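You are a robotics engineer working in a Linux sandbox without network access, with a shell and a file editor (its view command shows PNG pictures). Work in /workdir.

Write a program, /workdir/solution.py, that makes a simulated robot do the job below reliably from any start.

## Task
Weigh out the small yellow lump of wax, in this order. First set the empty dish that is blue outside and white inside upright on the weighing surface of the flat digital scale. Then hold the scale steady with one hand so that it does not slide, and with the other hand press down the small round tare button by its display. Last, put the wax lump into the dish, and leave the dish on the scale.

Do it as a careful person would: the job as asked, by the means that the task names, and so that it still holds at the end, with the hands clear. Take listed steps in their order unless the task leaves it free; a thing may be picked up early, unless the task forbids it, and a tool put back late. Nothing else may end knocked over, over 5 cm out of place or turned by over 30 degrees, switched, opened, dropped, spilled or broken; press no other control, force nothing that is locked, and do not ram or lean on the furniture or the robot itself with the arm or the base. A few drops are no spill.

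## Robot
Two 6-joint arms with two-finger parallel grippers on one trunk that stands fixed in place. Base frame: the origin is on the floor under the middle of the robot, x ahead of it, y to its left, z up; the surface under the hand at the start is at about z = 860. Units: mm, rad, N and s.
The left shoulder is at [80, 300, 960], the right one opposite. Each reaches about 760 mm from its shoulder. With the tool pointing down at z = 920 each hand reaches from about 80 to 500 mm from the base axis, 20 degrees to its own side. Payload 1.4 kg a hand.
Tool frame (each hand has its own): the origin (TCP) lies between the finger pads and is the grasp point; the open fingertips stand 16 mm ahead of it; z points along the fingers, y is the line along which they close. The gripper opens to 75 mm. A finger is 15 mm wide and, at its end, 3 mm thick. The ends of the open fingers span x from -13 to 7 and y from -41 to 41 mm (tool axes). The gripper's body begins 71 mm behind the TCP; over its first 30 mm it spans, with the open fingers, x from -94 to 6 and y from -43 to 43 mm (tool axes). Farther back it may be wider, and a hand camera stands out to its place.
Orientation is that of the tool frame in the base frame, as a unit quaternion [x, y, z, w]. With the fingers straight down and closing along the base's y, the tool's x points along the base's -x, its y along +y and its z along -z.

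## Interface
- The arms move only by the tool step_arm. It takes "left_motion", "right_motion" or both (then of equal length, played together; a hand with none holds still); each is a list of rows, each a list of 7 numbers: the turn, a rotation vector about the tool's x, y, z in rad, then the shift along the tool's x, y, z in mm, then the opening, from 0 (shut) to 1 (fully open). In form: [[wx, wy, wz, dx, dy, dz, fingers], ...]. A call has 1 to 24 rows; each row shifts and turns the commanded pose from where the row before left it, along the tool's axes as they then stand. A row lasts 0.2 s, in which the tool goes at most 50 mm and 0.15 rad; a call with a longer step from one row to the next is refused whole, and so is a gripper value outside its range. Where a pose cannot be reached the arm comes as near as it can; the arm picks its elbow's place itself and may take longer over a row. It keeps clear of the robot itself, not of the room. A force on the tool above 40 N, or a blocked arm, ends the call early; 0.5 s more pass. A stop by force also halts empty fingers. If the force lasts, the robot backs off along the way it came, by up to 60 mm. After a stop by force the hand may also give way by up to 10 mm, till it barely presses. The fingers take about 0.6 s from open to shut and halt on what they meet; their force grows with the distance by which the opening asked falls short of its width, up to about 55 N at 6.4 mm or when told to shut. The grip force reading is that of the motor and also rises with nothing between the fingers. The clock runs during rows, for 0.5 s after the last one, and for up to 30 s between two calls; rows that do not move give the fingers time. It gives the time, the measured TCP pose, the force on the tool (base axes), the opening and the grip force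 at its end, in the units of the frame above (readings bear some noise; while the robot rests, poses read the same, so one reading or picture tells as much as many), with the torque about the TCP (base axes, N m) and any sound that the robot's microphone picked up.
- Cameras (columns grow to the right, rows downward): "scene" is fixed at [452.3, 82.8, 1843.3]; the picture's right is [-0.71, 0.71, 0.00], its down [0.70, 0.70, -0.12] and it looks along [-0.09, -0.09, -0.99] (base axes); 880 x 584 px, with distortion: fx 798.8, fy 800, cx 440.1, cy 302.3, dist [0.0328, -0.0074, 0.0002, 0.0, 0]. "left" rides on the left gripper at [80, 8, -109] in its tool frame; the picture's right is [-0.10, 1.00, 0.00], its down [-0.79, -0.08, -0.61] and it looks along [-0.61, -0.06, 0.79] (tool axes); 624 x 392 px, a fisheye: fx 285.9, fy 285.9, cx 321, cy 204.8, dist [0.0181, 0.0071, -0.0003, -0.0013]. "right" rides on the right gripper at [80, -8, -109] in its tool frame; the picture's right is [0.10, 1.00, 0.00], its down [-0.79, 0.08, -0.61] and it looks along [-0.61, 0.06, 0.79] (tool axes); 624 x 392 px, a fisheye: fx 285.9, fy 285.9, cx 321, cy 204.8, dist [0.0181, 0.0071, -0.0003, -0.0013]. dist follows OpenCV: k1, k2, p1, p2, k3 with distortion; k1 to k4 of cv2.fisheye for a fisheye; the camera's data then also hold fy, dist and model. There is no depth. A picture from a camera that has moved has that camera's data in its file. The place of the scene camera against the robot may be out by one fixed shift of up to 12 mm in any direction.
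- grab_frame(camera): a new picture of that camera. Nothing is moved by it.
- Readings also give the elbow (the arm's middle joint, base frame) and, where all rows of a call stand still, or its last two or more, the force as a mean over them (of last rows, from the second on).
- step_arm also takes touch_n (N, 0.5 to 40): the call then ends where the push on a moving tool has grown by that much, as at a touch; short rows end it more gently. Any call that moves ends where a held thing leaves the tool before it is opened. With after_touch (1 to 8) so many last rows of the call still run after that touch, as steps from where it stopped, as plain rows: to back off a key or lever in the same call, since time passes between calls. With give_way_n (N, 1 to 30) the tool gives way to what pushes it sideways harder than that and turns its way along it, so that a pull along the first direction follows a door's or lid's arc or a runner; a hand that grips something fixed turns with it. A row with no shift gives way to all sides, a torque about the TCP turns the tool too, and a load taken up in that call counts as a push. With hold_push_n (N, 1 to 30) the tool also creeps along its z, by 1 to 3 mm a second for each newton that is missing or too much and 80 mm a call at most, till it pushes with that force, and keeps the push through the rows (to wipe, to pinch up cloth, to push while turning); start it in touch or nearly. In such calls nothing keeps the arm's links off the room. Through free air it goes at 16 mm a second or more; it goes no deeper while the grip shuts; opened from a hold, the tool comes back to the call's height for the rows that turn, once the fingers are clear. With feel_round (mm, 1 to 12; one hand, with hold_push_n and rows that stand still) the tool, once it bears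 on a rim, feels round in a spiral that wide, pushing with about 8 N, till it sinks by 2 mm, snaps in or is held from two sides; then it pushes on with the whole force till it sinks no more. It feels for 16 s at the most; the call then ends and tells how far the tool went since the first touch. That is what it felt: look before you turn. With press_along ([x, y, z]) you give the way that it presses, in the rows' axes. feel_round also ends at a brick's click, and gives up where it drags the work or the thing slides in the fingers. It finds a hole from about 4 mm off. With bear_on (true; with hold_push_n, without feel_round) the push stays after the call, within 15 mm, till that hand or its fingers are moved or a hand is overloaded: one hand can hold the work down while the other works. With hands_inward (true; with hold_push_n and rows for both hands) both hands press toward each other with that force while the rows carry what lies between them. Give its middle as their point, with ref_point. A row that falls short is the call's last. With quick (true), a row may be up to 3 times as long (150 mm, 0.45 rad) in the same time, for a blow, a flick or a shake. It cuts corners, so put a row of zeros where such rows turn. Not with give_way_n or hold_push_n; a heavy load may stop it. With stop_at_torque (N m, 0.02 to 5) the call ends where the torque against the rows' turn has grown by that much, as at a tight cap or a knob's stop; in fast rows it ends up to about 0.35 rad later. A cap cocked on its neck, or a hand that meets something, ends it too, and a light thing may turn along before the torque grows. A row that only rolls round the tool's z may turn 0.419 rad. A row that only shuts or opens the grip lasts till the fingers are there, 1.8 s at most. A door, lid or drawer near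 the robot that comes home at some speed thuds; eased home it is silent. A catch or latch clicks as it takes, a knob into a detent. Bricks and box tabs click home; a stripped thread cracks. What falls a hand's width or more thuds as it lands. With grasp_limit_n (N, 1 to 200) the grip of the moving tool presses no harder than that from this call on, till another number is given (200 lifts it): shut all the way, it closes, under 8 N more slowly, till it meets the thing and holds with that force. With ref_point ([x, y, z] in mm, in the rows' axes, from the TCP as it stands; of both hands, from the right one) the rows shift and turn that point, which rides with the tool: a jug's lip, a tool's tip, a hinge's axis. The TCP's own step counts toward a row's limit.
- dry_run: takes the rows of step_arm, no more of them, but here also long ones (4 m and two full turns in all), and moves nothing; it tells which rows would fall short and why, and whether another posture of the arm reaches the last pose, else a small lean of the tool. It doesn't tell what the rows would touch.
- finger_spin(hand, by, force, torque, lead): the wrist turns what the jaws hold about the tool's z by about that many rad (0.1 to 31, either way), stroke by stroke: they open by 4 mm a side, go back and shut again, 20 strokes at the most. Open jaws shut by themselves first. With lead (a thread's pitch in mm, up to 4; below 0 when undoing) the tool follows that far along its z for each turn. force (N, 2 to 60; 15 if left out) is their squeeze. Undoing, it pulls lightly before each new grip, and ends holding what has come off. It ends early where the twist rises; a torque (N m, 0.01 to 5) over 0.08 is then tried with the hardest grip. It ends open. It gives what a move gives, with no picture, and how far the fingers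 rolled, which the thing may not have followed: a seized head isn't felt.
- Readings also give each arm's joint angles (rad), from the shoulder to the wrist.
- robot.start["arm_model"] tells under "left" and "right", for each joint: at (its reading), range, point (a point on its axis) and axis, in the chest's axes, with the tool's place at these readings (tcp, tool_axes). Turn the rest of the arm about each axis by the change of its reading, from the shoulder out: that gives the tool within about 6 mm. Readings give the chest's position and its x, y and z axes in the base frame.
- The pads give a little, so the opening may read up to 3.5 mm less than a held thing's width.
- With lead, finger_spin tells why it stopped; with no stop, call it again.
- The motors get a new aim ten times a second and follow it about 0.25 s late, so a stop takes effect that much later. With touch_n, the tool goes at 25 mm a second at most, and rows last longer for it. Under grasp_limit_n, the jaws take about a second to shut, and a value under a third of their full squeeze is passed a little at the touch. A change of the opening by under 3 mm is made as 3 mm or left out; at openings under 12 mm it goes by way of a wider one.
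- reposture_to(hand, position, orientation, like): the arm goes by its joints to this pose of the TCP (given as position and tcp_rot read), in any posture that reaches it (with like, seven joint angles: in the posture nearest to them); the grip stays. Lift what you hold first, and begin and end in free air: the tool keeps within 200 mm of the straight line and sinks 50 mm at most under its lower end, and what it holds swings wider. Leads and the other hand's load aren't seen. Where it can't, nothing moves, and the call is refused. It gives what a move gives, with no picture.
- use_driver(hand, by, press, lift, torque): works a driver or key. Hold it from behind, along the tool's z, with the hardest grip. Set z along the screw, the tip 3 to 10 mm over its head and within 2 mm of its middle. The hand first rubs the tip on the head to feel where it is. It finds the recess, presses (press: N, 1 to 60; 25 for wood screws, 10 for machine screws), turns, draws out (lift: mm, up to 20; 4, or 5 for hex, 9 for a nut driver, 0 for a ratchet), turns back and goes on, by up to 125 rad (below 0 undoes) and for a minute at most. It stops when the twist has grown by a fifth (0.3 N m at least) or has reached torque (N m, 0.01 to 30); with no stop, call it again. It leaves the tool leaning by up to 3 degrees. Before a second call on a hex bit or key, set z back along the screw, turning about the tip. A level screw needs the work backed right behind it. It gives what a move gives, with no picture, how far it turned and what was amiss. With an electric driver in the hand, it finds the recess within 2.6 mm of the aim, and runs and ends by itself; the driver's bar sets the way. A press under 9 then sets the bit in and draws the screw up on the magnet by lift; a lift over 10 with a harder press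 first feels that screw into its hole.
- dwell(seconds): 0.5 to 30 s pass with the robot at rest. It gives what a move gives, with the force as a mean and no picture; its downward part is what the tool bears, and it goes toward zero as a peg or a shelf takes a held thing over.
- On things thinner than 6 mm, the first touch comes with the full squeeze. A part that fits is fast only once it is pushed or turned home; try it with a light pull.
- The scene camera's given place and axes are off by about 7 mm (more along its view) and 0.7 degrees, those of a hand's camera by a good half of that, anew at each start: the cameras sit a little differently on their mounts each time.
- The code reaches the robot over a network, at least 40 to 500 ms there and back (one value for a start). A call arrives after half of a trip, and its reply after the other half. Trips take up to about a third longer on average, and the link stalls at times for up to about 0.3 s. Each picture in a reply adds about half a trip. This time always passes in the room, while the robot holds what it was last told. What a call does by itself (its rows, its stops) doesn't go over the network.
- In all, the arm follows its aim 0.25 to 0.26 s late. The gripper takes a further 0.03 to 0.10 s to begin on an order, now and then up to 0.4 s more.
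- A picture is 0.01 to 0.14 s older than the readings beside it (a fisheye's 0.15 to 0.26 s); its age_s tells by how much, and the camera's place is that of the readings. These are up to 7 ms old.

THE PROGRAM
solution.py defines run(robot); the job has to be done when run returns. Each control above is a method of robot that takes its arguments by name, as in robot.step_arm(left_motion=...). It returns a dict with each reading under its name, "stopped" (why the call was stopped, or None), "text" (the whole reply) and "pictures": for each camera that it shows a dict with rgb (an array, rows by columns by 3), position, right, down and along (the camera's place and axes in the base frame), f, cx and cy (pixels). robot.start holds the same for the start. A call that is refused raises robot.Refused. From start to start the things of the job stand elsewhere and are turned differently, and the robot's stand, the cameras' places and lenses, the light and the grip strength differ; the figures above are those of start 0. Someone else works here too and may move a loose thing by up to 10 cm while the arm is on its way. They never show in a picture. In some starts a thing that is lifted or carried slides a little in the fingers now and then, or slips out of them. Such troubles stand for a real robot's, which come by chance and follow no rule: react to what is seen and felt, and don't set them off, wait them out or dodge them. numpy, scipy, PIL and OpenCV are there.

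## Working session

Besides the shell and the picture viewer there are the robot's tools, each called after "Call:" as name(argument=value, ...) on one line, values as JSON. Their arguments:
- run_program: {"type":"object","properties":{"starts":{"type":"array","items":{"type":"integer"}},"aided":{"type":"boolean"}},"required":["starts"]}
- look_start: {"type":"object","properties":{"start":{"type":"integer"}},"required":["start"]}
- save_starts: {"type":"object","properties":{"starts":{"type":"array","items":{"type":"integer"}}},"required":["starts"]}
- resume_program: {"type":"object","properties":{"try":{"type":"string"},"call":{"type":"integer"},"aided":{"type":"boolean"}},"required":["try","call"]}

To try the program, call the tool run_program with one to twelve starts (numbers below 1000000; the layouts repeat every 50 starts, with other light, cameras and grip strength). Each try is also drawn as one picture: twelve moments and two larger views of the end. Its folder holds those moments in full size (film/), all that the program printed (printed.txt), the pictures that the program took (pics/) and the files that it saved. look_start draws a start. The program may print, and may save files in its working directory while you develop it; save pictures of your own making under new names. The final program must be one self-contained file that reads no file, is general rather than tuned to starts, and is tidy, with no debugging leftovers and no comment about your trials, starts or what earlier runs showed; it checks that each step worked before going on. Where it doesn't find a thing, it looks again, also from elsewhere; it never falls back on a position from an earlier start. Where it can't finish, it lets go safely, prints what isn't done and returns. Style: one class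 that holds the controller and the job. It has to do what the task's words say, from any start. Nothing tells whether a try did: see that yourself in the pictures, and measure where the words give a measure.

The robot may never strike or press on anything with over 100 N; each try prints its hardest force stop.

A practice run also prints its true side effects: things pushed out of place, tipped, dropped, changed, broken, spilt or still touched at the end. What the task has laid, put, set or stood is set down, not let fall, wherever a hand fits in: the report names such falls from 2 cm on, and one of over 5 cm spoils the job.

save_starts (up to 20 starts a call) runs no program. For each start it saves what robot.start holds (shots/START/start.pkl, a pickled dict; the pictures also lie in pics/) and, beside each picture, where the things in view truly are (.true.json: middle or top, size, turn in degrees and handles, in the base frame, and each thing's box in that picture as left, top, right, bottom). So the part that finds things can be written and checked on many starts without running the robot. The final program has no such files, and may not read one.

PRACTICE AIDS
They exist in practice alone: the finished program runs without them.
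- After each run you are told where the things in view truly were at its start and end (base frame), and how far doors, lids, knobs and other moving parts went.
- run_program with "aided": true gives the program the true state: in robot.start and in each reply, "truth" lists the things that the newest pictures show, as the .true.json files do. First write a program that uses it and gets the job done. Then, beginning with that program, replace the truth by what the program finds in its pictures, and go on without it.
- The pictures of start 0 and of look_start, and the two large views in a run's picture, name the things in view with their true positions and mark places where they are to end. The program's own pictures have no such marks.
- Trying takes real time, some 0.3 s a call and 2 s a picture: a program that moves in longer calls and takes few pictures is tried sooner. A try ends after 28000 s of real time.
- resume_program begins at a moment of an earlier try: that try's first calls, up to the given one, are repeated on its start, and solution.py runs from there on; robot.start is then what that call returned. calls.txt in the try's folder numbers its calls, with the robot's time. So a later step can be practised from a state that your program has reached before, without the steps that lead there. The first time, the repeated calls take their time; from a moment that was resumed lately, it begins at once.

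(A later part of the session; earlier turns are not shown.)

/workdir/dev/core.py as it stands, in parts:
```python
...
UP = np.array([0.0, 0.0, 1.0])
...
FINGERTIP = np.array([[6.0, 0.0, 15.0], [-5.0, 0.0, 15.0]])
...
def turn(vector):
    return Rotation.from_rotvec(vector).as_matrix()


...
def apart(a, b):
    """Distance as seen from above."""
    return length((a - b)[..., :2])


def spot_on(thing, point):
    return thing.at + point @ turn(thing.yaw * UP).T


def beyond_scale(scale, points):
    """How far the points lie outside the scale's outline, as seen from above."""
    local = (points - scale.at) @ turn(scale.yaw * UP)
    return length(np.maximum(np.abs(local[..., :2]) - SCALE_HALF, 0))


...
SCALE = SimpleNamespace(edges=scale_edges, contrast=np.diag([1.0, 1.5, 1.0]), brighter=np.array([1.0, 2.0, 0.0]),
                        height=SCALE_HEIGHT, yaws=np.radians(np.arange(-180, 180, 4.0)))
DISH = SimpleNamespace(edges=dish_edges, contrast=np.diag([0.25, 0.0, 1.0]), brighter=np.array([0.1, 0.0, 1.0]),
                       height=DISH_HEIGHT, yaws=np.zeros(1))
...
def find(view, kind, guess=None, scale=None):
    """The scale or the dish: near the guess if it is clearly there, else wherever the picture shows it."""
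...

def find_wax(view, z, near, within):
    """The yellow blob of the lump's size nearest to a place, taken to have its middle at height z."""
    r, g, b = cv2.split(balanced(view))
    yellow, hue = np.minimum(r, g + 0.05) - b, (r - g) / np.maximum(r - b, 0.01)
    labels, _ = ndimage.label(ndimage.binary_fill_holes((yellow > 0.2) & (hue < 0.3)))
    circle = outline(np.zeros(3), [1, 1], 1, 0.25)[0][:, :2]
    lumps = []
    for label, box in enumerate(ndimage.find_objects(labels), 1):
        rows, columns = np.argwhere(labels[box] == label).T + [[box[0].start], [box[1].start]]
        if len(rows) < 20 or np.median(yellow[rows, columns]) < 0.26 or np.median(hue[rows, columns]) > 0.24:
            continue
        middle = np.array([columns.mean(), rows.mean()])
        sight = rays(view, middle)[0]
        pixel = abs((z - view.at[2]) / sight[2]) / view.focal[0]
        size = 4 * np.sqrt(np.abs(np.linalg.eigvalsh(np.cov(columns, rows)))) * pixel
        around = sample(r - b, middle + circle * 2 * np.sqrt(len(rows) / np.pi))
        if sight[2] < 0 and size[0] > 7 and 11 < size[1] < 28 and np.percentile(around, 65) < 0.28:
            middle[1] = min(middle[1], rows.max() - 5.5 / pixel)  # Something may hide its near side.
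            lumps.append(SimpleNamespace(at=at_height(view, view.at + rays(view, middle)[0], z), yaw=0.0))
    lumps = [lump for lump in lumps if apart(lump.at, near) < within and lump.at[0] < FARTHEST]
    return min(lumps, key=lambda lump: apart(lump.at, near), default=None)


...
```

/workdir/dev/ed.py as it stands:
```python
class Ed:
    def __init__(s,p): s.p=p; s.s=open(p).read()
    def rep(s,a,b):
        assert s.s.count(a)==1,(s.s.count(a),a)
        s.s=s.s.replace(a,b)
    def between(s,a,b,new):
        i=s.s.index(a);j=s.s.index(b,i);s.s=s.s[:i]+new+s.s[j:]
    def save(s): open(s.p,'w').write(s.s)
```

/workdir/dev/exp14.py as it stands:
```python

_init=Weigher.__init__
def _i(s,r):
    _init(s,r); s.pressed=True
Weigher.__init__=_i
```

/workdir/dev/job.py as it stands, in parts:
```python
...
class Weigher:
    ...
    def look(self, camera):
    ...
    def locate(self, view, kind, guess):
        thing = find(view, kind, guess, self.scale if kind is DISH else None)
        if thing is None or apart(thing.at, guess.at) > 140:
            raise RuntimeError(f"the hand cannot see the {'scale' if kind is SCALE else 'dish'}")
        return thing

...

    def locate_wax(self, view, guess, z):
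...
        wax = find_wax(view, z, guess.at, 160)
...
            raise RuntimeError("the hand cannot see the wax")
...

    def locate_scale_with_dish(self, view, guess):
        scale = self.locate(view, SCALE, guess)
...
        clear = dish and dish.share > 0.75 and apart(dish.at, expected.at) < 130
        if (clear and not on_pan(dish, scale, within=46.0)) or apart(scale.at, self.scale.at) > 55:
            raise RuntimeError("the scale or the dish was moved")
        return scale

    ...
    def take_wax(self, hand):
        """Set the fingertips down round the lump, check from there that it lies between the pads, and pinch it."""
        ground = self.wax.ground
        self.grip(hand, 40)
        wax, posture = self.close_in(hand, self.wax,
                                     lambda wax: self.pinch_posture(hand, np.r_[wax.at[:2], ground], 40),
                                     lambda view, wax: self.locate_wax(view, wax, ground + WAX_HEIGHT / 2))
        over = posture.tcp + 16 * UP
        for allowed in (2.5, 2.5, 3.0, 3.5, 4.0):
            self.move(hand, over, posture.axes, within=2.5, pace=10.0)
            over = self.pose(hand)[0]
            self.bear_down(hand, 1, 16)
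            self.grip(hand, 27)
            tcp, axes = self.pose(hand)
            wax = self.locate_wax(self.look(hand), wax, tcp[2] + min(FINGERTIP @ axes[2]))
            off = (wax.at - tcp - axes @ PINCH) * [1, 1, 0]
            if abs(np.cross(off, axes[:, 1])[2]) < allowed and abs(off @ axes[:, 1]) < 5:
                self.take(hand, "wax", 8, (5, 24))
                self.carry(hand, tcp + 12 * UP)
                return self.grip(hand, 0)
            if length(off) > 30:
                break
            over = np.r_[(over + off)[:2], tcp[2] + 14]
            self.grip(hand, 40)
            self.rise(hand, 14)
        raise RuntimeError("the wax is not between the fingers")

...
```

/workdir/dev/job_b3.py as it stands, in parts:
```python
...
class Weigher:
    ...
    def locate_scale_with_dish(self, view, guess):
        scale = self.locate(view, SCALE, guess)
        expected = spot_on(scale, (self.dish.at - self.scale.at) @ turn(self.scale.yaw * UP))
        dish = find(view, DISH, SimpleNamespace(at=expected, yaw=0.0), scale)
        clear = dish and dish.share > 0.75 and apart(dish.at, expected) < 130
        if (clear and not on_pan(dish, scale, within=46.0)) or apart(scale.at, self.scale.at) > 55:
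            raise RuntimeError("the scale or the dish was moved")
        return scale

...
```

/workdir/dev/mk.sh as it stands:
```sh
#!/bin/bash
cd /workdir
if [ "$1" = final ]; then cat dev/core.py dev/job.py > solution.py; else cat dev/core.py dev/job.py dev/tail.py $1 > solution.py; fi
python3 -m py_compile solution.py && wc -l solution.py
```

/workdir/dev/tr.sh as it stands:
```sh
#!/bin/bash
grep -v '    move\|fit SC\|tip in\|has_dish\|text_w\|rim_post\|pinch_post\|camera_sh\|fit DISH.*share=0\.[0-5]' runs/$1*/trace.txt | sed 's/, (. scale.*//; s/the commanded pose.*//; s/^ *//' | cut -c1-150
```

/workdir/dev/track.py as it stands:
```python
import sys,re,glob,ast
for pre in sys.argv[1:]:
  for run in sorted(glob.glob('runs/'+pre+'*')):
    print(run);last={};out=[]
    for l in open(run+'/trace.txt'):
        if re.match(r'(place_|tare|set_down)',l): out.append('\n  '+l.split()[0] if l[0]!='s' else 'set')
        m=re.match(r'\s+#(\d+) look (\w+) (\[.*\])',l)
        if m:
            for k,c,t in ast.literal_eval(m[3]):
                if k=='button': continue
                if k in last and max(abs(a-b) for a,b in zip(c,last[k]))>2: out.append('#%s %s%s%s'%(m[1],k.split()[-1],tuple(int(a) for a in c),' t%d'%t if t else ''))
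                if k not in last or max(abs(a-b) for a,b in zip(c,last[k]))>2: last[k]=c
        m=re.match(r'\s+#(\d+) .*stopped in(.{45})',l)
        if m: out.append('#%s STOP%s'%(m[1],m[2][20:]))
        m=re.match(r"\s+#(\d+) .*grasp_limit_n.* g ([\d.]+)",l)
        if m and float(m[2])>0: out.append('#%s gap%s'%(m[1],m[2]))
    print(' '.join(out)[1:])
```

Call:
run_program(starts=[0,1,3,9,23,25], aided=true)

```text
start 0: the program ran to its end; ended at 392 s after 175 calls; force stops 0; side effects: none; picture: runs/033_start0/film.png
truly, at the start (base frame, mm): weighing dish middle [492.0, 168.0, 875.0], turned 171.0 degrees; pigment scale pan top [518.0, -23.0, 878.0], turned -95.0 degrees; pigment scale middle [500.0, -21.0, 869.0], turned -95.0 degrees; pigment scale tare button middle [409.0, -68.0, 879.0], slid to -0.0 (shut 0.0, open 2.0); wax lump middle [504.0, -311.0, 865.0], turned -34.0 degrees; white tissue middle [747.0, -174.0, 861.0], its own corners [[718.0, -100.0, 861.0], [677.0, -212.0, 860.0], [775.0, -248.0, 860.0], [816.0, -136.0, 862.0]], 100% lying open; pigment spoon middle [750.0, 325.0, 867.0], turned 5.0 degrees; lilac tissue middle [749.0, -153.0, 860.0], its own corners [[727.0, -76.0, 860.0], [676.0, -184.0, 860.0], [771.0, -229.0, 860.0], [822.0, -121.0, 860.0]], 100% lying open; recipe card middle [480.0, -680.0, 860.0], its own corners [[438.0, -619.0, 860.0], [447.0, -746.0, 860.0], [522.0, -741.0, 860.0], [513.0, -614.0, 860.0]], 100% lying open; batch stamp middle [630.0, -620.0, 899.0], turned -90.0 degrees; birch painting panel middle [780.0, -420.0, 869.0], turned -94.0 degrees; navy jar lid middle [784.0, 181.0, 865.0], turned -90.0 degrees; granite grinding slab middle [765.0, 485.0, 870.0], turned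 -87.0 degrees; red-stained jar lid middle [747.0, 63.0, 865.0], turned 90.0 degrees; pencil middle [771.0, -92.0, 863.0], turned 157.0 degrees
truly, at the end (base frame, mm): weighing dish middle [519.0, -13.0, 893.0], turned 152.0 degrees; pigment scale pan top [518.0, -23.0, 878.0], turned -95.0 degrees; pigment scale middle [500.0, -21.0, 869.0], turned -95.0 degrees; pigment scale tare button middle [410.0, -68.0, 879.0], slid to -0.0 (shut 0.0, open 2.0); wax lump middle [516.0, -15.0, 891.0], turned 9.0 degrees; recipe card middle [480.0, -680.0, 860.0], its own corners [[438.0, -619.0, 860.0], [447.0, -746.0, 860.0], [522.0, -741.0, 860.0], [513.0, -614.0, 860.0]], 100% lying open; batch stamp middle [630.0, -620.0, 899.0], turned -90.0 degrees; ink pad middle [530.0, -850.0, 868.0], turned -90.0 degrees; porcelain muller middle [685.0, 660.0, 911.0], turned -90.0 degrees
truly, parts that move: pigment scale tare button slides from 0 (shut) to 2 (open) mm: -0 at the start, -0 to 2 on the way, -0 at the end
Trouble: a thing was moved as the hand came near.
dropped at R
Trouble: the right hand missed the wax.
Trouble: the right hand missed the wax.
dropped at dR
The wax is weighed out.

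start 1: the program ran to its end; ended at 296 s after 133 calls; force stops 0; side effects: none; picture: runs/033_start1/film.png
truly, at the start (base frame, mm): weighing dish middle [650.0, 117.0, 875.0], turned 4.0 degrees; pigment scale pan top [563.0, -110.0, 878.0], turned -112.0 degrees; pigment scale middle [546.0, -103.0, 869.0], turned -112.0 degrees; pigment scale tare button middle [446.0, -121.0, 879.0], slid to -0.0 (shut 0.0, open 2.0); wax lump middle [539.0, -276.0, 865.0], turned 64.0 degrees; white tissue middle [797.0, -224.0, 861.0], its own corners [[768.0, -150.0, 861.0], [727.0, -262.0, 860.0], [825.0, -298.0, 860.0], [866.0, -186.0, 862.0]], 100% lying open; lilac tissue middle [799.0, -203.0, 860.0], its own corners [[777.0, -126.0, 860.0], [726.0, -234.0, 860.0], [821.0, -279.0, 860.0], [872.0, -171.0, 860.0]], 100% lying open; pigment spoon middle [800.0, 275.0, 867.0], turned 5.0 degrees; granite grinding slab middle [815.0, 435.0, 870.0], turned -87.0 degrees
truly, at the end (base frame, mm): weighing dish middle [568.0, -118.0, 893.0], turned -21.0 degrees; pigment scale pan top [563.0, -110.0, 878.0], turned -112.0 degrees; pigment scale middle [546.0, -103.0, 869.0], turned -112.0 degrees; pigment scale tare button middle [446.0, -121.0, 879.0], slid to -0.0 (shut 0.0, open 2.0); wax lump middle [578.0, -118.0, 890.0], turned 180.0 degrees; recipe card middle [530.0, -730.0, 860.0], its own corners [[488.0, -669.0, 860.0], [497.0, -796.0, 860.0], [572.0, -791.0, 860.0], [563.0, -664.0, 860.0]], 100% lying open; batch stamp middle [680.0, -670.0, 899.0], turned -90.0 degrees
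truly, parts that move: pigment scale tare button slides from 0 (shut) to 2 (open) mm: -0 at the start, -0 to 2 on the way, -0 at the end
dropped at dN
dropped at R
The wax is weighed out.

start 3: the program ran to its end; ended at 392 s after 147 calls; force stops 0; side effects: none; picture: runs/033_start3/film.png
truly, at the start (base frame, mm): weighing dish middle [603.0, 134.0, 875.0], turned 89.0 degrees; pigment scale pan top [566.0, -66.0, 878.0], turned -89.0 degrees; pigment scale middle [548.0, -66.0, 869.0], turned -89.0 degrees; pigment scale tare button middle [463.0, -122.0, 879.0], slid to -0.0 (shut 0.0, open 2.0); wax lump middle [479.0, -275.0, 865.0], turned 179.0 degrees; recipe card middle [530.0, -680.0, 860.0], its own corners [[488.0, -619.0, 860.0], [497.0, -746.0, 860.0], [572.0, -741.0, 860.0], [563.0, -614.0, 860.0]], 100% lying open; white tissue middle [797.0, -174.0, 861.0], its own corners [[768.0, -100.0, 861.0], [727.0, -212.0, 860.0], [825.0, -248.0, 860.0], [866.0, -136.0, 862.0]], 100% lying open; pigment spoon middle [800.0, 325.0, 867.0], turned 5.0 degrees; lilac tissue middle [799.0, -153.0, 860.0], its own corners [[777.0, -76.0, 860.0], [726.0, -184.0, 860.0], [821.0, -229.0, 860.0], [872.0, -121.0, 860.0]], 100% lying open; batch stamp middle [680.0, -620.0, 899.0], turned -90.0 degrees; birch painting panel middle [830.0, -420.0, 869.0], turned -94.0 degrees
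truly, at the end (base frame, mm): weighing dish middle [575.0, -70.0, 893.0], turned 67.0 degrees; pigment scale pan top [566.0, -66.0, 878.0], turned -89.0 degrees; pigment scale middle [548.0, -66.0, 869.0], turned -89.0 degrees; pigment scale tare button middle [463.0, -122.0, 879.0], slid to -0.0 (shut 0.0, open 2.0); wax lump middle [639.0, -71.0, 883.0], turned -159.0 degrees; recipe card middle [530.0, -680.0, 860.0], its own corners [[488.0, -619.0, 860.0], [497.0, -746.0, 860.0], [572.0, -741.0, 860.0], [563.0, -614.0, 860.0]], 100% lying open; pestle middle [557.0, 829.0, 954.0], turned -34.0 degrees; mortar middle [586.0, 810.0, 905.0], turned -60.0 degrees; ink pad middle [580.0, -850.0, 868.0], turned -90.0 degrees
truly, parts that move: pigment scale tare button slides from 0 (shut) to 2 (open) mm: -0 at the start, -0 to 2 on the way, -0 at the end
dropped at dF
Trouble: the hand cannot see the wax.
Trouble: the hand cannot see the wax.
Trouble: the hand cannot see the wax.
Trouble: the hand cannot see the wax.
Trouble: the hand cannot see the wax.
Trouble: the hand cannot see the wax.
Trouble: the hand cannot see the wax.
Trouble: the hand cannot see the wax.
Trouble: the hand cannot see the wax.
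Trouble: the hand cannot see the wax.
Not done: put the wax into the dish.

start 9: the program ran to its end; ended at 399 s after 156 calls; force stops 0; side effects: none; picture: runs/033_start9/film.png
truly, at the start (base frame, mm): weighing dish middle [661.0, 196.0, 875.0], turned -151.0 degrees; pigment scale pan top [513.0, -2.0, 878.0], turned -55.0 degrees; pigment scale middle [498.0, -12.0, 869.0], turned -55.0 degrees; pigment scale tare button middle [460.0, -107.0, 879.0], slid to -0.0 (shut 0.0, open 2.0); wax lump middle [458.0, -293.0, 865.0], turned -103.0 degrees; white tissue middle [747.0, -174.0, 861.0], its own corners [[718.0, -100.0, 861.0], [677.0, -212.0, 860.0], [775.0, -248.0, 860.0], [816.0, -136.0, 862.0]], 100% lying open; pigment spoon middle [750.0, 325.0, 867.0], turned 5.0 degrees; lilac tissue middle [749.0, -153.0, 860.0], its own corners [[727.0, -76.0, 860.0], [676.0, -184.0, 860.0], [771.0, -229.0, 860.0], [822.0, -121.0, 860.0]], 100% lying open; recipe card middle [480.0, -680.0, 860.0], its own corners [[438.0, -619.0, 860.0], [447.0, -746.0, 860.0], [522.0, -741.0, 860.0], [513.0, -614.0, 860.0]], 100% lying open; batch stamp middle [630.0, -620.0, 899.0], turned -90.0 degrees; birch painting panel middle [780.0, -420.0, 869.0], turned -94.0 degrees; navy jar lid middle [784.0, 181.0, 865.0], turned -90.0 degrees; granite grinding slab middle [765.0, 485.0, 870.0], turned -87.0 degrees; red-stained jar lid middle [747.0, 63.0, 865.0], turned 90.0 degrees; pencil middle [771.0, -92.0, 863.0], turned 157.0 degrees
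truly, at the end (base frame, mm): weighing dish middle [522.0, -6.0, 893.0], turned -172.0 degrees; pigment scale pan top [513.0, -2.0, 878.0], turned -54.0 degrees; pigment scale middle [498.0, -12.0, 869.0], turned -54.0 degrees; pigment scale tare button middle [460.0, -107.0, 879.0], slid to -0.0 (shut 0.0, open 2.0); wax lump middle [614.0, 49.0, 865.0], turned -83.0 degrees; recipe card middle [480.0, -680.0, 860.0], its own corners [[438.0, -619.0, 860.0], [447.0, -746.0, 860.0], [522.0, -741.0, 860.0], [513.0, -614.0, 860.0]], 100% lying open; batch stamp middle [630.0, -620.0, 899.0], turned -90.0 degrees; ink pad middle [530.0, -850.0, 868.0], turned -90.0 degrees
truly, parts that move: pigment scale tare button slides from 0 (shut) to 2 (open) mm: -0 at the start, -0 to 2 on the way, -0 at the end; right hot plate heat dial turns from 210 (shut) to 0 (open) degrees: 210 at the start, 210 to 210 on the way, 210 at the end
dropped at F
Trouble: the hand cannot see the wax.
Trouble: the hand cannot see the wax.
Trouble: the hand cannot see the wax.
Trouble: the hand cannot see the wax.
Trouble: the hand cannot see the wax.
Trouble: the hand cannot see the wax.
Trouble: the hand cannot see the wax.
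Trouble: the hand cannot see the wax.
Trouble: the hand cannot see the wax.
Trouble: the hand cannot see the wax.
Not done: put the wax into the dish.

start 23: the program ran to its end; ended at 604 s after 237 calls; force stops 0; side effects: none; picture: runs/033_start23/film.png
truly, at the start (base frame, mm): weighing dish middle [458.0, 284.0, 875.0], turned -162.0 degrees; pigment scale pan top [487.0, -37.0, 878.0], turned -111.0 degrees; pigment scale middle [470.0, -30.0, 869.0], turned -111.0 degrees; pigment scale tare button middle [370.0, -50.0, 879.0], slid to -0.0 (shut 0.0, open 2.0); wax lump middle [435.0, -208.0, 865.0], turned -139.0 degrees; white tissue middle [697.0, -224.0, 861.0], its own corners [[668.0, -150.0, 861.0], [627.0, -262.0, 860.0], [725.0, -298.0, 860.0], [766.0, -186.0, 862.0]], 100% lying open; lilac tissue middle [699.0, -203.0, 860.0], its own corners [[677.0, -126.0, 860.0], [626.0, -234.0, 860.0], [721.0, -279.0, 860.0], [772.0, -171.0, 860.0]], 100% lying open; pencil middle [721.0, -142.0, 863.0], turned 157.0 degrees; birch painting panel middle [730.0, -470.0, 869.0], turned -94.0 degrees; red pigment jar middle [732.0, -83.0, 917.0], turned -90.0 degrees; batch stamp middle [580.0, -670.0, 899.0], turned -90.0 degrees; pigment spoon middle [700.0, 275.0, 867.0], turned 5.0 degrees; recipe card middle [430.0, -730.0, 860.0], its own corners [[388.0, -669.0, 860.0], [397.0, -796.0, 860.0], [472.0, -791.0, 860.0], [463.0, -664.0, 860.0]], 100% lying open; granite grinding slab middle [715.0, 435.0, 870.0], turned -87.0 degrees; ochre pigment jar middle [794.0, -128.0, 918.0], turned -90.0 degrees; red-stained jar lid middle [697.0, 13.0, 865.0], turned 90.0 degrees
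truly, at the end (base frame, mm): weighing dish middle [497.0, -40.0, 893.0], turned 166.0 degrees; pigment scale pan top [488.0, -35.0, 878.0], turned -113.0 degrees; pigment scale middle [471.0, -28.0, 869.0], turned -113.0 degrees; pigment scale tare button middle [371.0, -45.0, 879.0], slid to -0.0 (shut 0.0, open 2.0); wax lump middle [581.0, -90.0, 864.0], turned 43.0 degrees; recipe card middle [430.0, -730.0, 860.0], its own corners [[388.0, -669.0, 860.0], [397.0, -796.0, 860.0], [472.0, -791.0, 860.0], [463.0, -664.0, 860.0]], 100% lying open; pestle middle [457.0, 779.0, 954.0], turned -34.0 degrees; mortar middle [486.0, 760.0, 905.0], turned -60.0 degrees; batch stamp middle [580.0, -670.0, 899.0], turned -90.0 degrees; porcelain muller middle [635.0, 610.0, 911.0], turned -90.0 degrees; granite grinding slab middle [715.0, 435.0, 870.0], turned -87.0 degrees; ink pad middle [480.0, -900.0, 868.0], turned -90.0 degrees; birch painting panel middle [730.0, -470.0, 869.0], turned -94.0 degrees
truly, parts that move: pigment scale tare button slides from 0 (shut) to 2 (open) mm: -0 at the start, -0 to 2 on the way, -0 at the end
Trouble: the left hand was stopped (stopped in row 6 (left hand): the held thing left the tool; the commanded pose is now the measured one).
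dropped at B
Trouble: the right hand missed the wax.
dropped at F
Trouble: the right hand missed the wax.
Trouble: the hand cannot see the wax.
Trouble: the hand cannot see the wax.
Trouble: the hand cannot see the wax.
Trouble: the hand cannot see the wax.
Trouble: the hand cannot see the wax.
Trouble: the hand cannot see the wax.
Trouble: the hand cannot see the wax.
Not done: put the wax into the dish.

start 25: the program ran to its end; ended at 297 s after 131 calls; force stops 0; side effects: none; picture: runs/033_start25/film.png
truly, at the start (base frame, mm): weighing dish middle [496.0, 229.0, 875.0], turned -72.0 degrees; pigment scale pan top [550.0, -92.0, 878.0], turned -86.0 degrees; pigment scale middle [532.0, -93.0, 869.0], turned -86.0 degrees; pigment scale tare button middle [450.0, -154.0, 879.0], slid to -0.0 (shut 0.0, open 2.0); wax lump middle [462.0, -249.0, 865.0], turned -91.0 degrees; white tissue middle [797.0, -224.0, 861.0], its own corners [[768.0, -150.0, 861.0], [727.0, -262.0, 860.0], [825.0, -298.0, 860.0], [866.0, -186.0, 862.0]], 100% lying open; lilac tissue middle [799.0, -203.0, 860.0], its own corners [[777.0, -126.0, 860.0], [726.0, -234.0, 860.0], [821.0, -279.0, 860.0], [872.0, -171.0, 860.0]], 100% lying open; pigment spoon middle [800.0, 275.0, 867.0], turned 5.0 degrees; granite grinding slab middle [815.0, 435.0, 870.0], turned -87.0 degrees; recipe card middle [530.0, -730.0, 860.0], its own corners [[488.0, -669.0, 860.0], [497.0, -796.0, 860.0], [572.0, -791.0, 860.0], [563.0, -664.0, 860.0]], 100% lying open
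truly, at the end (base frame, mm): weighing dish middle [556.0, -95.0, 893.0], turned -106.0 degrees; pigment scale pan top [550.0, -91.0, 878.0], turned -86.0 degrees; pigment scale middle [532.0, -93.0, 869.0], turned -86.0 degrees; pigment scale tare button middle [450.0, -154.0, 879.0], slid to -0.0 (shut 0.0, open 2.0); wax lump middle [550.0, -97.0, 891.0], turned 22.0 degrees; recipe card middle [530.0, -730.0, 860.0], its own corners [[488.0, -669.0, 860.0], [497.0, -796.0, 860.0], [572.0, -791.0, 860.0], [563.0, -664.0, 860.0]], 100% lying open; batch stamp middle [680.0, -670.0, 899.0], turned -90.0 degrees; porcelain muller middle [735.0, 610.0, 911.0], turned -90.0 degrees
truly, parts that move: pigment scale tare button slides from 0 (shut) to 2 (open) mm: -0 at the start, -0 to 2 on the way, -0 at the end
dropped at dR
dropped at RF
The wax is weighed out.
```

```bash
cd /workdir; python3 dev/track.py 033 | cut -c1-200
```

```text
runs/033_start0
  place_dish #11 dish(551, 130, 875) 
  place_dish #25 gap12.9 #30 dish(515, -23, 912) t1 set #36 dish(520, -27, 893) 
  tare #72 gap16.7 #84 lump(494, -116, 865) #137 gap16.0 #148 dish(520, -19, 893) #148 lump(538, -77, 883) 
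  place_wax #158 dish(521, -16, 893) #159 gap15.2 #167 lump(520, -20, 927) t3 set #175 dish(519, -13, 893) #175 lump(516, -15, 891)
runs/033_start1
  place_dish #15 gap12.5 #22 dish(561, -111, 913) t5 set #28 dish(568, -117, 893) 
  tare #64 gap14.8 #75 lump(507, -108, 883) t160 #86 gap15.0 #98 lump(512, -194, 864) t157 
  place_wax #115 lump(507, -193, 864) t166 #116 gap15.2 #125 lump(567, -105, 942) t149 #127 lump(570, -113, 926) t150 set #133 lump(578, -118, 890) t157
runs/033_start23
  place_dish #15 gap4.7 #16 STOPthe held thing left the t #20 dish(456, 287, 875) 
  place_dish #30 gap10.2 #37 dish(499, -26, 913) t8 #39 dish(493, -39, 914) t7 set #45 dish(496, -41, 893) 
  tare #46 gap0.8 #80 gap14.9 #92 lump(379, -56, 885) t19 #108 lump(382, -55, 884) t15 #114 lump(386, -74, 882) t157 #126 gap13.7 #138 lump(588, -89, 865) t155 
  place_wax #167 lump(581, -90, 864) t157 
  place_wax 
  place_wax 
  place_wax 
  place_wax 
  place_wax 
  place_wax 
  place_wax
runs/033_start25
  place_dish #15 gap9.6 #22 dish(553, -95, 913) t5 set #28 dish(556, -99, 893) 
  tare #63 gap16.5 #74 dish(555, -92, 893) #74 lump(568, -152, 883) #84 gap15.0 #95 lump(663, -180, 865) 
  place_wax #114 gap15.3 #122 lump(539, -86, 933) t18 #124 lump(550, -92, 931) t17 set #131 dish(556, -95, 893) #131 lump(550, -97, 891)
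runs/033_start3
  place_dish #15 gap12.3 #21 dish(569, -64, 910) t5 set #27 dish(575, -70, 893) 
  tare #62 gap15.3 #75 lump(639, -71, 883)
runs/033_start9
  place_dish #9 dish(652, 283, 875) #17 gap12.9 #25 dish(527, -8, 909) t6 #27 dish(516, -1, 905) t5 set #33 dish(522, -6, 893) 
  tare #68 gap16.8 #83 lump(614, 49, 865)
```

```bash
cd /workdir; python3 - <<'E'
import sys; sys.path.insert(0,'dev')
from ed import Ed
e=Ed('dev/core.py')
e.between('def find_wax(','    r, g, b','''def find_wax(view, z, near, within):
    """The yellow blob of the lump's size nearest to a place, taken to have its middle at height z."""
''')
e.rep('np.median(yellow[rows, columns]) < palest','np.median(yellow[rows, columns]) < 0.26')
e.rep('all(size > smallest) and size[1] < 28','size[0] > 7 and 11 < size[1] < 28')
e.save()
e=Ed('dev/job.py')
e.between('    def locate_wax(','        clear = dish and','''    def expected(self, thing, scale):
        """Where a thing lies if it has kept its place against the scale."""
        return SimpleNamespace(at=spot_on(scale, (thing.at - self.scale.at) @ turn(self.scale.yaw * UP)), yaw=0.0)

    def locate_wax(self, view, guess, z):
        """The wax as the hand sees it; if the scale or the dish hides it, the scale tells where it lies."""
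        wax = find_wax(view, z, guess.at, 160)
        if wax is None and beyond_scale(self.scale, self.wax.at) > 35:
            raise RuntimeError("the hand cannot see the wax")
        return wax or self.expected(self.wax, self.locate(view, SCALE, self.scale))

    def locate_scale_with_dish(self, view, guess):
        scale = self.locate(view, SCALE, guess)
        expected = self.expected(self.dish, scale)
        dish = find(view, DISH, expected, scale)
''')
e.rep('apart(dish.at, expected) < 130','apart(dish.at, expected.at) < 130')
e.rep('''wax = find_wax(self.look(hand), tcp[2] + min(FINGERTIP @ axes[2]), wax.at, 160) or wax''','''wax = self.locate_wax(self.look(hand), wax, tcp[2] + min(FINGERTIP @ axes[2]))''')
e.save()
E
dev/mk.sh dev/exp14.py; sed -n 74,75p runs/033_start3/calls.txt; sed -n 82,83p runs/033_start9/calls.txt; sed -n 137,138p runs/033_start23/calls.txt
```

```text
1091 solution.py
74 184.2 s step_arm
75 184.5 s grab_frame
82 192.2 s step_arm
83 192.3 s grab_frame
137 351.1 s step_arm
138 351.5 s grab_frame
```

Call:
resume_program(try="033_start3", call=74, aided=true)

```text
start 3: the program ran to its end; ended at 2051 s after 523 calls; force stops 0; side effects: none; picture: runs/034_start3/film.png
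truly, at the start (base frame, mm): weighing dish middle [603.0, 134.0, 875.0], turned 89.0 degrees; pigment scale pan top [566.0, -66.0, 878.0], turned -89.0 degrees; pigment scale middle [548.0, -66.0, 869.0], turned -89.0 degrees; pigment scale tare button middle [463.0, -122.0, 879.0], slid to -0.0 (shut 0.0, open 2.0); wax lump middle [479.0, -275.0, 865.0], turned 179.0 degrees; recipe card middle [530.0, -680.0, 860.0], its own corners [[488.0, -619.0, 860.0], [497.0, -746.0, 860.0], [572.0, -741.0, 860.0], [563.0, -614.0, 860.0]], 100% lying open; white tissue middle [797.0, -174.0, 861.0], its own corners [[768.0, -100.0, 861.0], [727.0, -212.0, 860.0], [825.0, -248.0, 860.0], [866.0, -136.0, 862.0]], 100% lying open; pigment spoon middle [800.0, 325.0, 867.0], turned 5.0 degrees; lilac tissue middle [799.0, -153.0, 860.0], its own corners [[777.0, -76.0, 860.0], [726.0, -184.0, 860.0], [821.0, -229.0, 860.0], [872.0, -121.0, 860.0]], 100% lying open; batch stamp middle [680.0, -620.0, 899.0], turned -90.0 degrees; birch painting panel middle [830.0, -420.0, 869.0], turned -94.0 degrees
truly, at the end (base frame, mm): weighing dish middle [648.0, -69.0, 893.0], turned 98.0 degrees; pigment scale pan top [566.0, -66.0, 878.0], turned -89.0 degrees; pigment scale middle [548.0, -66.0, 869.0], turned -89.0 degrees; pigment scale tare button middle [463.0, -122.0, 879.0], slid to -0.0 (shut 0.0, open 2.0); recipe card middle [530.0, -680.0, 860.0], its own corners [[488.0, -619.0, 860.0], [497.0, -746.0, 860.0], [572.0, -741.0, 860.0], [563.0, -614.0, 860.0]], 100% lying open; ink pad middle [580.0, -850.0, 868.0], turned -90.0 degrees
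truly, parts that move: pigment scale tare button slides from 0 (shut) to 2 (open) mm: -0 at the start, -0 to 2 on the way, -0 at the end
Trouble: the hand cannot see the scale.
Trouble: the hand cannot see the scale.
Trouble: the hand cannot see the scale.
Trouble: the hand cannot see the scale.
Trouble: the hand cannot see the scale.
Trouble: the right hand missed the wax.
Trouble: cannot see the wax.
Trouble: cannot see the wax.
Trouble: cannot see the wax.
Trouble: cannot see the wax.
Trouble: cannot see the wax.
Trouble: cannot see the wax.
Trouble: cannot see the wax.
Not done: put the wax into the dish.
```

Call:
resume_program(try="033_start23", call=137, aided=true)

```text
start 23: the program ran to its end; ended at 720 s after 133 calls; force stops 0; side effects: none; picture: runs/035_start23/film.png
truly, at the start (base frame, mm): weighing dish middle [458.0, 284.0, 875.0], turned -162.0 degrees; pigment scale pan top [487.0, -37.0, 878.0], turned -111.0 degrees; pigment scale middle [470.0, -30.0, 869.0], turned -111.0 degrees; pigment scale tare button middle [370.0, -50.0, 879.0], slid to -0.0 (shut 0.0, open 2.0); wax lump middle [435.0, -208.0, 865.0], turned -139.0 degrees; white tissue middle [697.0, -224.0, 861.0], its own corners [[668.0, -150.0, 861.0], [627.0, -262.0, 860.0], [725.0, -298.0, 860.0], [766.0, -186.0, 862.0]], 100% lying open; lilac tissue middle [699.0, -203.0, 860.0], its own corners [[677.0, -126.0, 860.0], [626.0, -234.0, 860.0], [721.0, -279.0, 860.0], [772.0, -171.0, 860.0]], 100% lying open; pencil middle [721.0, -142.0, 863.0], turned 157.0 degrees; birch painting panel middle [730.0, -470.0, 869.0], turned -94.0 degrees; red pigment jar middle [732.0, -83.0, 917.0], turned -90.0 degrees; batch stamp middle [580.0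, -670.0, 899.0], turned -90.0 degrees; pigment spoon middle [700.0, 275.0, 867.0], turned 5.0 degrees; recipe card middle [430.0, -730.0, 860.0], its own corners [[388.0, -669.0, 860.0], [397.0, -796.0, 860.0], [472.0, -791.0, 860.0], [463.0, -664.0, 860.0]], 100% lying open; granite grinding slab middle [715.0, 435.0, 870.0], turned -87.0 degrees; ochre pigment jar middle [794.0, -128.0, 918.0], turned -90.0 degrees; red-stained jar lid middle [697.0, 13.0, 865.0], turned 90.0 degrees
truly, at the end (base frame, mm): weighing dish middle [496.0, -40.0, 893.0], turned 166.0 degrees; pigment scale pan top [487.0, -35.0, 878.0], turned -113.0 degrees; pigment scale middle [470.0, -28.0, 869.0], turned -113.0 degrees; pigment scale tare button middle [369.0, -45.0, 879.0], slid to -0.0 (shut 0.0, open 2.0); wax lump middle [568.0, -119.0, 865.0], turned -83.0 degrees; recipe card middle [430.0, -730.0, 860.0], its own corners [[388.0, -669.0, 860.0], [397.0, -796.0, 860.0], [472.0, -791.0, 860.0], [463.0, -664.0, 860.0]], 100% lying open; pestle middle [457.0, 779.0, 954.0], turned -34.0 degrees; mortar middle [486.0, 760.0, 905.0], turned -60.0 degrees; batch stamp middle [580.0, -670.0, 899.0], turned -90.0 degrees; porcelain muller middle [635.0, 610.0, 911.0], turned -90.0 degrees; granite grinding slab middle [715.0, 435.0, 870.0], turned -87.0 degrees; ink pad middle [480.0, -900.0, 868.0], turned -90.0 degrees; birch painting panel middle [730.0, -470.0, 869.0], turned -94.0 degrees
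truly, parts that move: pigment scale tare button slides from 0 (shut) to 2 (open) mm: -0 at the start, -0 to 2 on the way, -0 at the end
Trouble: the hand cannot see the scale.
Trouble: the hand cannot see the scale.
Trouble: the hand cannot see the scale.
Trouble: the hand cannot see the scale.
Trouble: the hand cannot see the scale.
Trouble: the hand cannot see the scale.
Trouble: the right hand missed the wax.
Trouble: the hand cannot see the scale.
Trouble: the hand cannot see the scale.
Trouble: the hand cannot see the scale.
Not done: put the wax into the dish.
```

Call:
resume_program(try="033_start9", call=82, aided=true)

```text
start 9: the program ran to its end; ended at 502 s after 116 calls; force stops 0; side effects: none; picture: runs/036_start9/film.png
truly, at the start (base frame, mm): weighing dish middle [661.0, 196.0, 875.0], turned -151.0 degrees; pigment scale pan top [513.0, -2.0, 878.0], turned -55.0 degrees; pigment scale middle [498.0, -12.0, 869.0], turned -55.0 degrees; pigment scale tare button middle [460.0, -107.0, 879.0], slid to -0.0 (shut 0.0, open 2.0); wax lump middle [458.0, -293.0, 865.0], turned -103.0 degrees; white tissue middle [747.0, -174.0, 861.0], its own corners [[718.0, -100.0, 861.0], [677.0, -212.0, 860.0], [775.0, -248.0, 860.0], [816.0, -136.0, 862.0]], 100% lying open; pigment spoon middle [750.0, 325.0, 867.0], turned 5.0 degrees; lilac tissue middle [749.0, -153.0, 860.0], its own corners [[727.0, -76.0, 860.0], [676.0, -184.0, 860.0], [771.0, -229.0, 860.0], [822.0, -121.0, 860.0]], 100% lying open; recipe card middle [480.0, -680.0, 860.0], its own corners [[438.0, -619.0, 860.0], [447.0, -746.0, 860.0], [522.0, -741.0, 860.0], [513.0, -614.0, 860.0]], 100% lying open; batch stamp middle [630.0, -620.0,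 899.0], turned -90.0 degrees; birch painting panel middle [780.0, -420.0, 869.0], turned -94.0 degrees; navy jar lid middle [784.0, 181.0, 865.0], turned -90.0 degrees; granite grinding slab middle [765.0, 485.0, 870.0], turned -87.0 degrees; red-stained jar lid middle [747.0, 63.0, 865.0], turned 90.0 degrees; pencil middle [771.0, -92.0, 863.0], turned 157.0 degrees
truly, at the end (base frame, mm): weighing dish middle [522.0, -6.0, 893.0], turned -172.0 degrees; pigment scale pan top [513.0, -2.0, 878.0], turned -55.0 degrees; pigment scale middle [498.0, -12.0, 869.0], turned -55.0 degrees; pigment scale tare button middle [460.0, -107.0, 879.0], slid to -0.0 (shut 0.0, open 2.0); wax lump middle [614.0, 49.0, 865.0], turned -83.0 degrees; recipe card middle [480.0, -680.0, 860.0], its own corners [[438.0, -619.0, 860.0], [447.0, -746.0, 860.0], [522.0, -741.0, 860.0], [513.0, -614.0, 860.0]], 100% lying open; batch stamp middle [630.0, -620.0, 899.0], turned -90.0 degrees; ink pad middle [530.0, -850.0, 868.0], turned -90.0 degrees
truly, parts that move: pigment scale tare button slides from 0 (shut) to 2 (open) mm: -0 at the start, -0 to 2 on the way, -0 at the end; right hot plate heat dial turns from 210 (shut) to 0 (open) degrees: 210 at the start, 210 to 210 on the way, 210 at the end
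Trouble: the hand cannot see the scale.
Trouble: the hand cannot see the scale.
Trouble: the hand cannot see the scale.
Trouble: the hand cannot see the scale.
Trouble: the hand cannot see the scale.
Trouble: the hand cannot see the scale.
Trouble: the hand cannot see the scale.
Trouble: the hand cannot see the scale.
Trouble: the hand cannot see the scale.
Trouble: the hand cannot see the scale.
Not done: put the wax into the dish.
```

Call:
resume_program(try="027_start69", call=84, aided=true)

```text
start 69: the program ran to its end; ended at 647 s after 129 calls; force stops 0; side effects: none; picture: runs/037_start69/film.png
truly, at the start (base frame, mm): weighing dish middle [417.0, 44.0, 875.0], turned 32.0 degrees; pigment scale pan top [459.0, -164.0, 878.0], turned -87.0 degrees; pigment scale middle [441.0, -165.0, 869.0], turned -87.0 degrees; pigment scale tare button middle [358.0, -224.0, 879.0], slid to -0.0 (shut 0.0, open 2.0); wax lump middle [583.0, -185.0, 865.0], turned -53.0 degrees; white tissue middle [697.0, -274.0, 861.0], its own corners [[668.0, -200.0, 861.0], [627.0, -312.0, 860.0], [725.0, -348.0, 860.0], [766.0, -236.0, 862.0]], 100% lying open; lilac tissue middle [699.0, -253.0, 860.0], its own corners [[677.0, -176.0, 860.0], [626.0, -284.0, 860.0], [721.0, -329.0, 860.0], [772.0, -221.0, 860.0]], 100% lying open; granite grinding slab middle [715.0, 385.0, 870.0], turned -87.0 degrees; pigment spoon middle [700.0, 225.0, 867.0], turned 5.0 degrees; pencil middle [721.0, -192.0, 863.0], turned 157.0 degrees; porcelain muller middle [635.0, 560.0, 911.0], turned -90.0 degrees; red pigment jar middle [732.0, -133.0, 917.0], turned -90.0 degrees; birch painting panel middle [730.0, -520.0, 869.0], turned -94.0 degrees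; red-stained jar lid middle [697.0, -37.0, 865.0], turned 90.0 degrees; navy jar lid middle [734.0, 81.0, 865.0], turned -90.0 degrees; ochre pigment jar middle [794.0, -178.0, 918.0], turned -90.0 degrees
truly, at the end (base frame, mm): weighing dish middle [455.0, -164.0, 893.0], turned 9.0 degrees; pigment scale pan top [458.0, -165.0, 878.0], turned -87.0 degrees; pigment scale middle [440.0, -165.0, 869.0], turned -87.0 degrees; pigment scale tare button middle [357.0, -224.0, 879.0], slid to -0.0 (shut 0.0, open 2.0); wax lump middle [562.0, -185.0, 865.0], turned 79.0 degrees; mortar middle [486.0, 710.0, 905.0], turned -60.0 degrees; recipe card middle [430.0, -780.0, 860.0], its own corners [[388.0, -719.0, 860.0], [397.0, -846.0, 860.0], [472.0, -841.0, 860.0], [463.0, -714.0, 860.0]], 100% lying open; porcelain muller middle [635.0, 560.0, 911.0], turned -90.0 degrees; batch stamp middle [580.0, -720.0, 899.0], turned -90.0 degrees; birch painting panel middle [730.0, -520.0, 869.0], turned -94.0 degrees; granite grinding slab middle [715.0, 385.0, 870.0], turned -87.0 degrees
truly, parts that move: pigment scale tare button slides from 0 (shut) to 2 (open) mm: -0 at the start, -0 to -0 on the way, -0 at the end
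Trouble: the hand cannot see the scale.
Trouble: the hand cannot see the scale.
Trouble: the hand cannot see the scale.
Trouble: the hand cannot see the scale.
Trouble: the hand cannot see the scale.
Trouble: the hand cannot see the scale.
Trouble: the hand cannot see the scale.
Trouble: the hand cannot see the scale.
Trouble: the hand cannot see the scale.
Trouble: the hand cannot see the scale.
Not done: put the wax into the dish.
```

```bash
cd /workdir; python3 - <<'E'
import sys; sys.path.insert(0,'dev')
from ed import Ed
e=Ed('dev/core.py')
e.between('def find_wax(','    r, g, b','''def find_wax(view, z, near, within, whole=True):
    """The yellow blob of the lump's size (or a sliver of it) nearest to a place, with its middle at height z."""
    smallest, palest = ((7, 11), 0.26) if whole else ((2.5, 8), 0.22)
''')
e.rep('np.median(yellow[rows, columns]) < 0.26','np.median(yellow[rows, columns]) < palest')
e.rep('size[0] > 7 and 11 < size[1] < 28','all(size > smallest) and size[1] < 28')
e.save()
e=Ed('dev/job.py')
e.between('    def expected(','        clear = dish and','''    def locate_wax(self, view, guess, z):
        wax = find_wax(view, z, guess.at, 160) or find_wax(view, z, guess.at, 30, whole=False)
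        if wax is None:
            raise RuntimeError("the hand cannot see the wax")
        return wax

    def locate_scale_with_dish(self, view, guess):
        scale = self.locate(view, SCALE, guess)
        expected = spot_on(scale, (self.dish.at - self.scale.at) @ turn(self.scale.yaw * UP))
        dish = find(view, DISH, SimpleNamespace(at=expected, yaw=0.0), scale)
''')
e.rep('apart(dish.at, expected.at) < 130','apart(dish.at, expected) < 130')
e.rep('''wax = self.locate_wax(self.look(hand), wax, tcp[2] + min(FINGERTIP @ axes[2]))''','''wax = find_wax(self.look(hand), tcp[2] + min(FINGERTIP @ axes[2]), wax.at, 160) or wax''')
e.save()
E
dev/mk.sh final; diff <(head -n $(wc -l < solution.py) runs/033_start3/solution.py) solution.py && echo "same as the version of run 033"; python3 dev/track.py 034 | cut -c1-200
```

```text
1008 solution.py
same as the version of run 033
runs/034_start3
  place_wax #7 dish(578, -78, 893) t1 
  place_wax #17 dish(582, -87, 894) t2 
  place_wax 
  place_wax 
  place_wax #47 dish(588, -88, 894) t1 
  place_wax #64 dish(641, -80, 903) t30 #64 lump(666, -66, 869) t61 #73 dish(651, -77, 893) #80 dish(649, -74, 893) #87 dish(650, -70, 893)
```

```bash
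cd /workdir; grep -v 'fit \|tip in\|has_dish\|text_w' runs/034_start3/trace.txt | sed "s/\[('g dish',//; s/, (. scale.*//; s/^ *//" | awk '/^#2 |^#56 /{p=1} /^#8 |^#66 /{p=0} p' | grep -v 'cost=[0-9][0-9][0-9]\.' | cut -c1-130 | head -60; python3 dev/track.py 033_start3 | cut -c1-100
```

```text
#2 t195.2 r 4  [ 301.4 -522.6  968.6] F [-1.4  1.9 -1.3] g 39.0 0.0  
move right [571.2 -60.1 962.8] R(slant 45 hd 2 x[-0.7 -0.  -0.7]) {'within': 8.0}
#3 t201.0 r 24  [570.2 -67.8 963.5] F [-9.4 -6.  -2.9] g 39.0 0.0  
#4 t202.3 r 3  [574.4 -60.  963.5] F [-3.  -2.1  0.4] g 39.0 0.1  
#5 look right  [575.0, -70.0, 893.0], 0), ('x lump', [639.0, -71.0, 883.0], 0)
find_wax  -> None
move right [609.9 -66.  922.8] R(slant 45 hd 2 x[-0.7 -0.  -0.7]) {'within': 8.0}
#6 t208.0 r 5  [607.7 -64.6 929.4] F [-7.1 -3.4  0.1] g 39.0 0.1  
#7 look right  [578.0, -78.0, 893.0], 1), ('x lump', [639.0, -71.0, 883.0], 0)
find_wax  -> None
withdraw 
move right [594.8 -65.2 955. ] 
#56 t366.0 r 5  [611.6 -78.9 925.7] F [-7.2 -2.8 -0.5] g 39.0 0.1  
#57 look right  [590.0, -90.0, 893.0], 0), ('x lump', [639.0, -71.0, 883.0], 0)
find_wax  -> None
move right [657.4 -73.  905.2] R(slant 42 hd 22 x[-0.7 -0.3 -0.7]) {'within': 2.5, 'pace': 10.0}
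#58 t372.7 r 10  [659.4 -68.9 913.8] F [-8.5 -3.7  0.3] g 39.0 0.1  
#59 t374.3 r 4  [663.3 -68.5 913.8] F [4.3 1.8 5. ] g 38.7 0.1  
#60 t375.9 r 4  [661.2 -70.  912.8] F [-7.9 -1.6  0.4] g 39.0 0.1  
#61 t377.5 r 4  [660.6 -70.4 912. ] F [-2.6  0.1  4.2] g 38.7 0.1  
bear_down right 1 16 
#62 t381.2 r 15 {'hold_push_n': 1} [661.  -70.5 911.9] F [-1.4 -0.3  5.4] g 38.7 0.1  
#63 t383.2 r 4  [659.8 -71.9 908.8] F [4.3 3.1 5.8] g 26.4 0.2  
#64 look right  [641.0, -80.0, 903.0], 30), ('x lump', [666.0, -66.0, 869.0], 61)
find_wax  -> None
#65 t388.9 r 4  [660.7 -73.  911.9] F [-4.7 -0.2  2.9] g 39.6 0.0  
move right [660.7 -73.  925.9] {'within': 6.0, 'pace': 15.0}
runs/033_start3
  place_dish #15 gap12.3 #21 dish(569, -64, 910) t5 set #27 dish(575, -70, 893) 
  tare #62 gap15.3 #75 lump(639, -71, 883)
```

```bash
cd /workdir; ls; ls dev; wc -l solution.py; cat dev/mk.sh
```

```text
__pycache__
dev
pics
runs
shots
solution.py
start0
viz
cam.py
core.py
core_b1.py
core_b2.py
core_b3.py
disp.py
ed.py
exp10.py
exp11.py
exp12.py
exp13.py
exp14.py
exp15.py
exp1_body.py
exp2.py
exp3.py
exp4.py
exp5.py
exp6.py
exp7.py
exp8.py
exp9.py
exp_head.py
exp_pre.py
job.py
job_b1.py
job_b3.py
kin.py
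mk.sh
mont.py
ov.py
pics.py
plot.py
show.py
summ.py
t1.py
t10.py
t11.py
t12.py
t13.py
t14.py
t15.py
t16.py
t17.py
t18.py
t19.py
t2.py
t20.py
t21.py
t22.py
t23.py
t24.py
t25.py
t26.py
t3.py
t4.py
t5.py
t6.py
t7.py
t8.py
t9.py
tail.py
tr.sh
track.py
v0.py
v1.py
1008 solution.py
#!/bin/bash
cd /workdir
if [ "$1" = final ]; then cat dev/core.py dev/job.py > solution.py; else cat dev/core.py dev/job.py dev/tail.py $1 > solution.py; fi
python3 -m py_compile solution.py && wc -l solution.py
```

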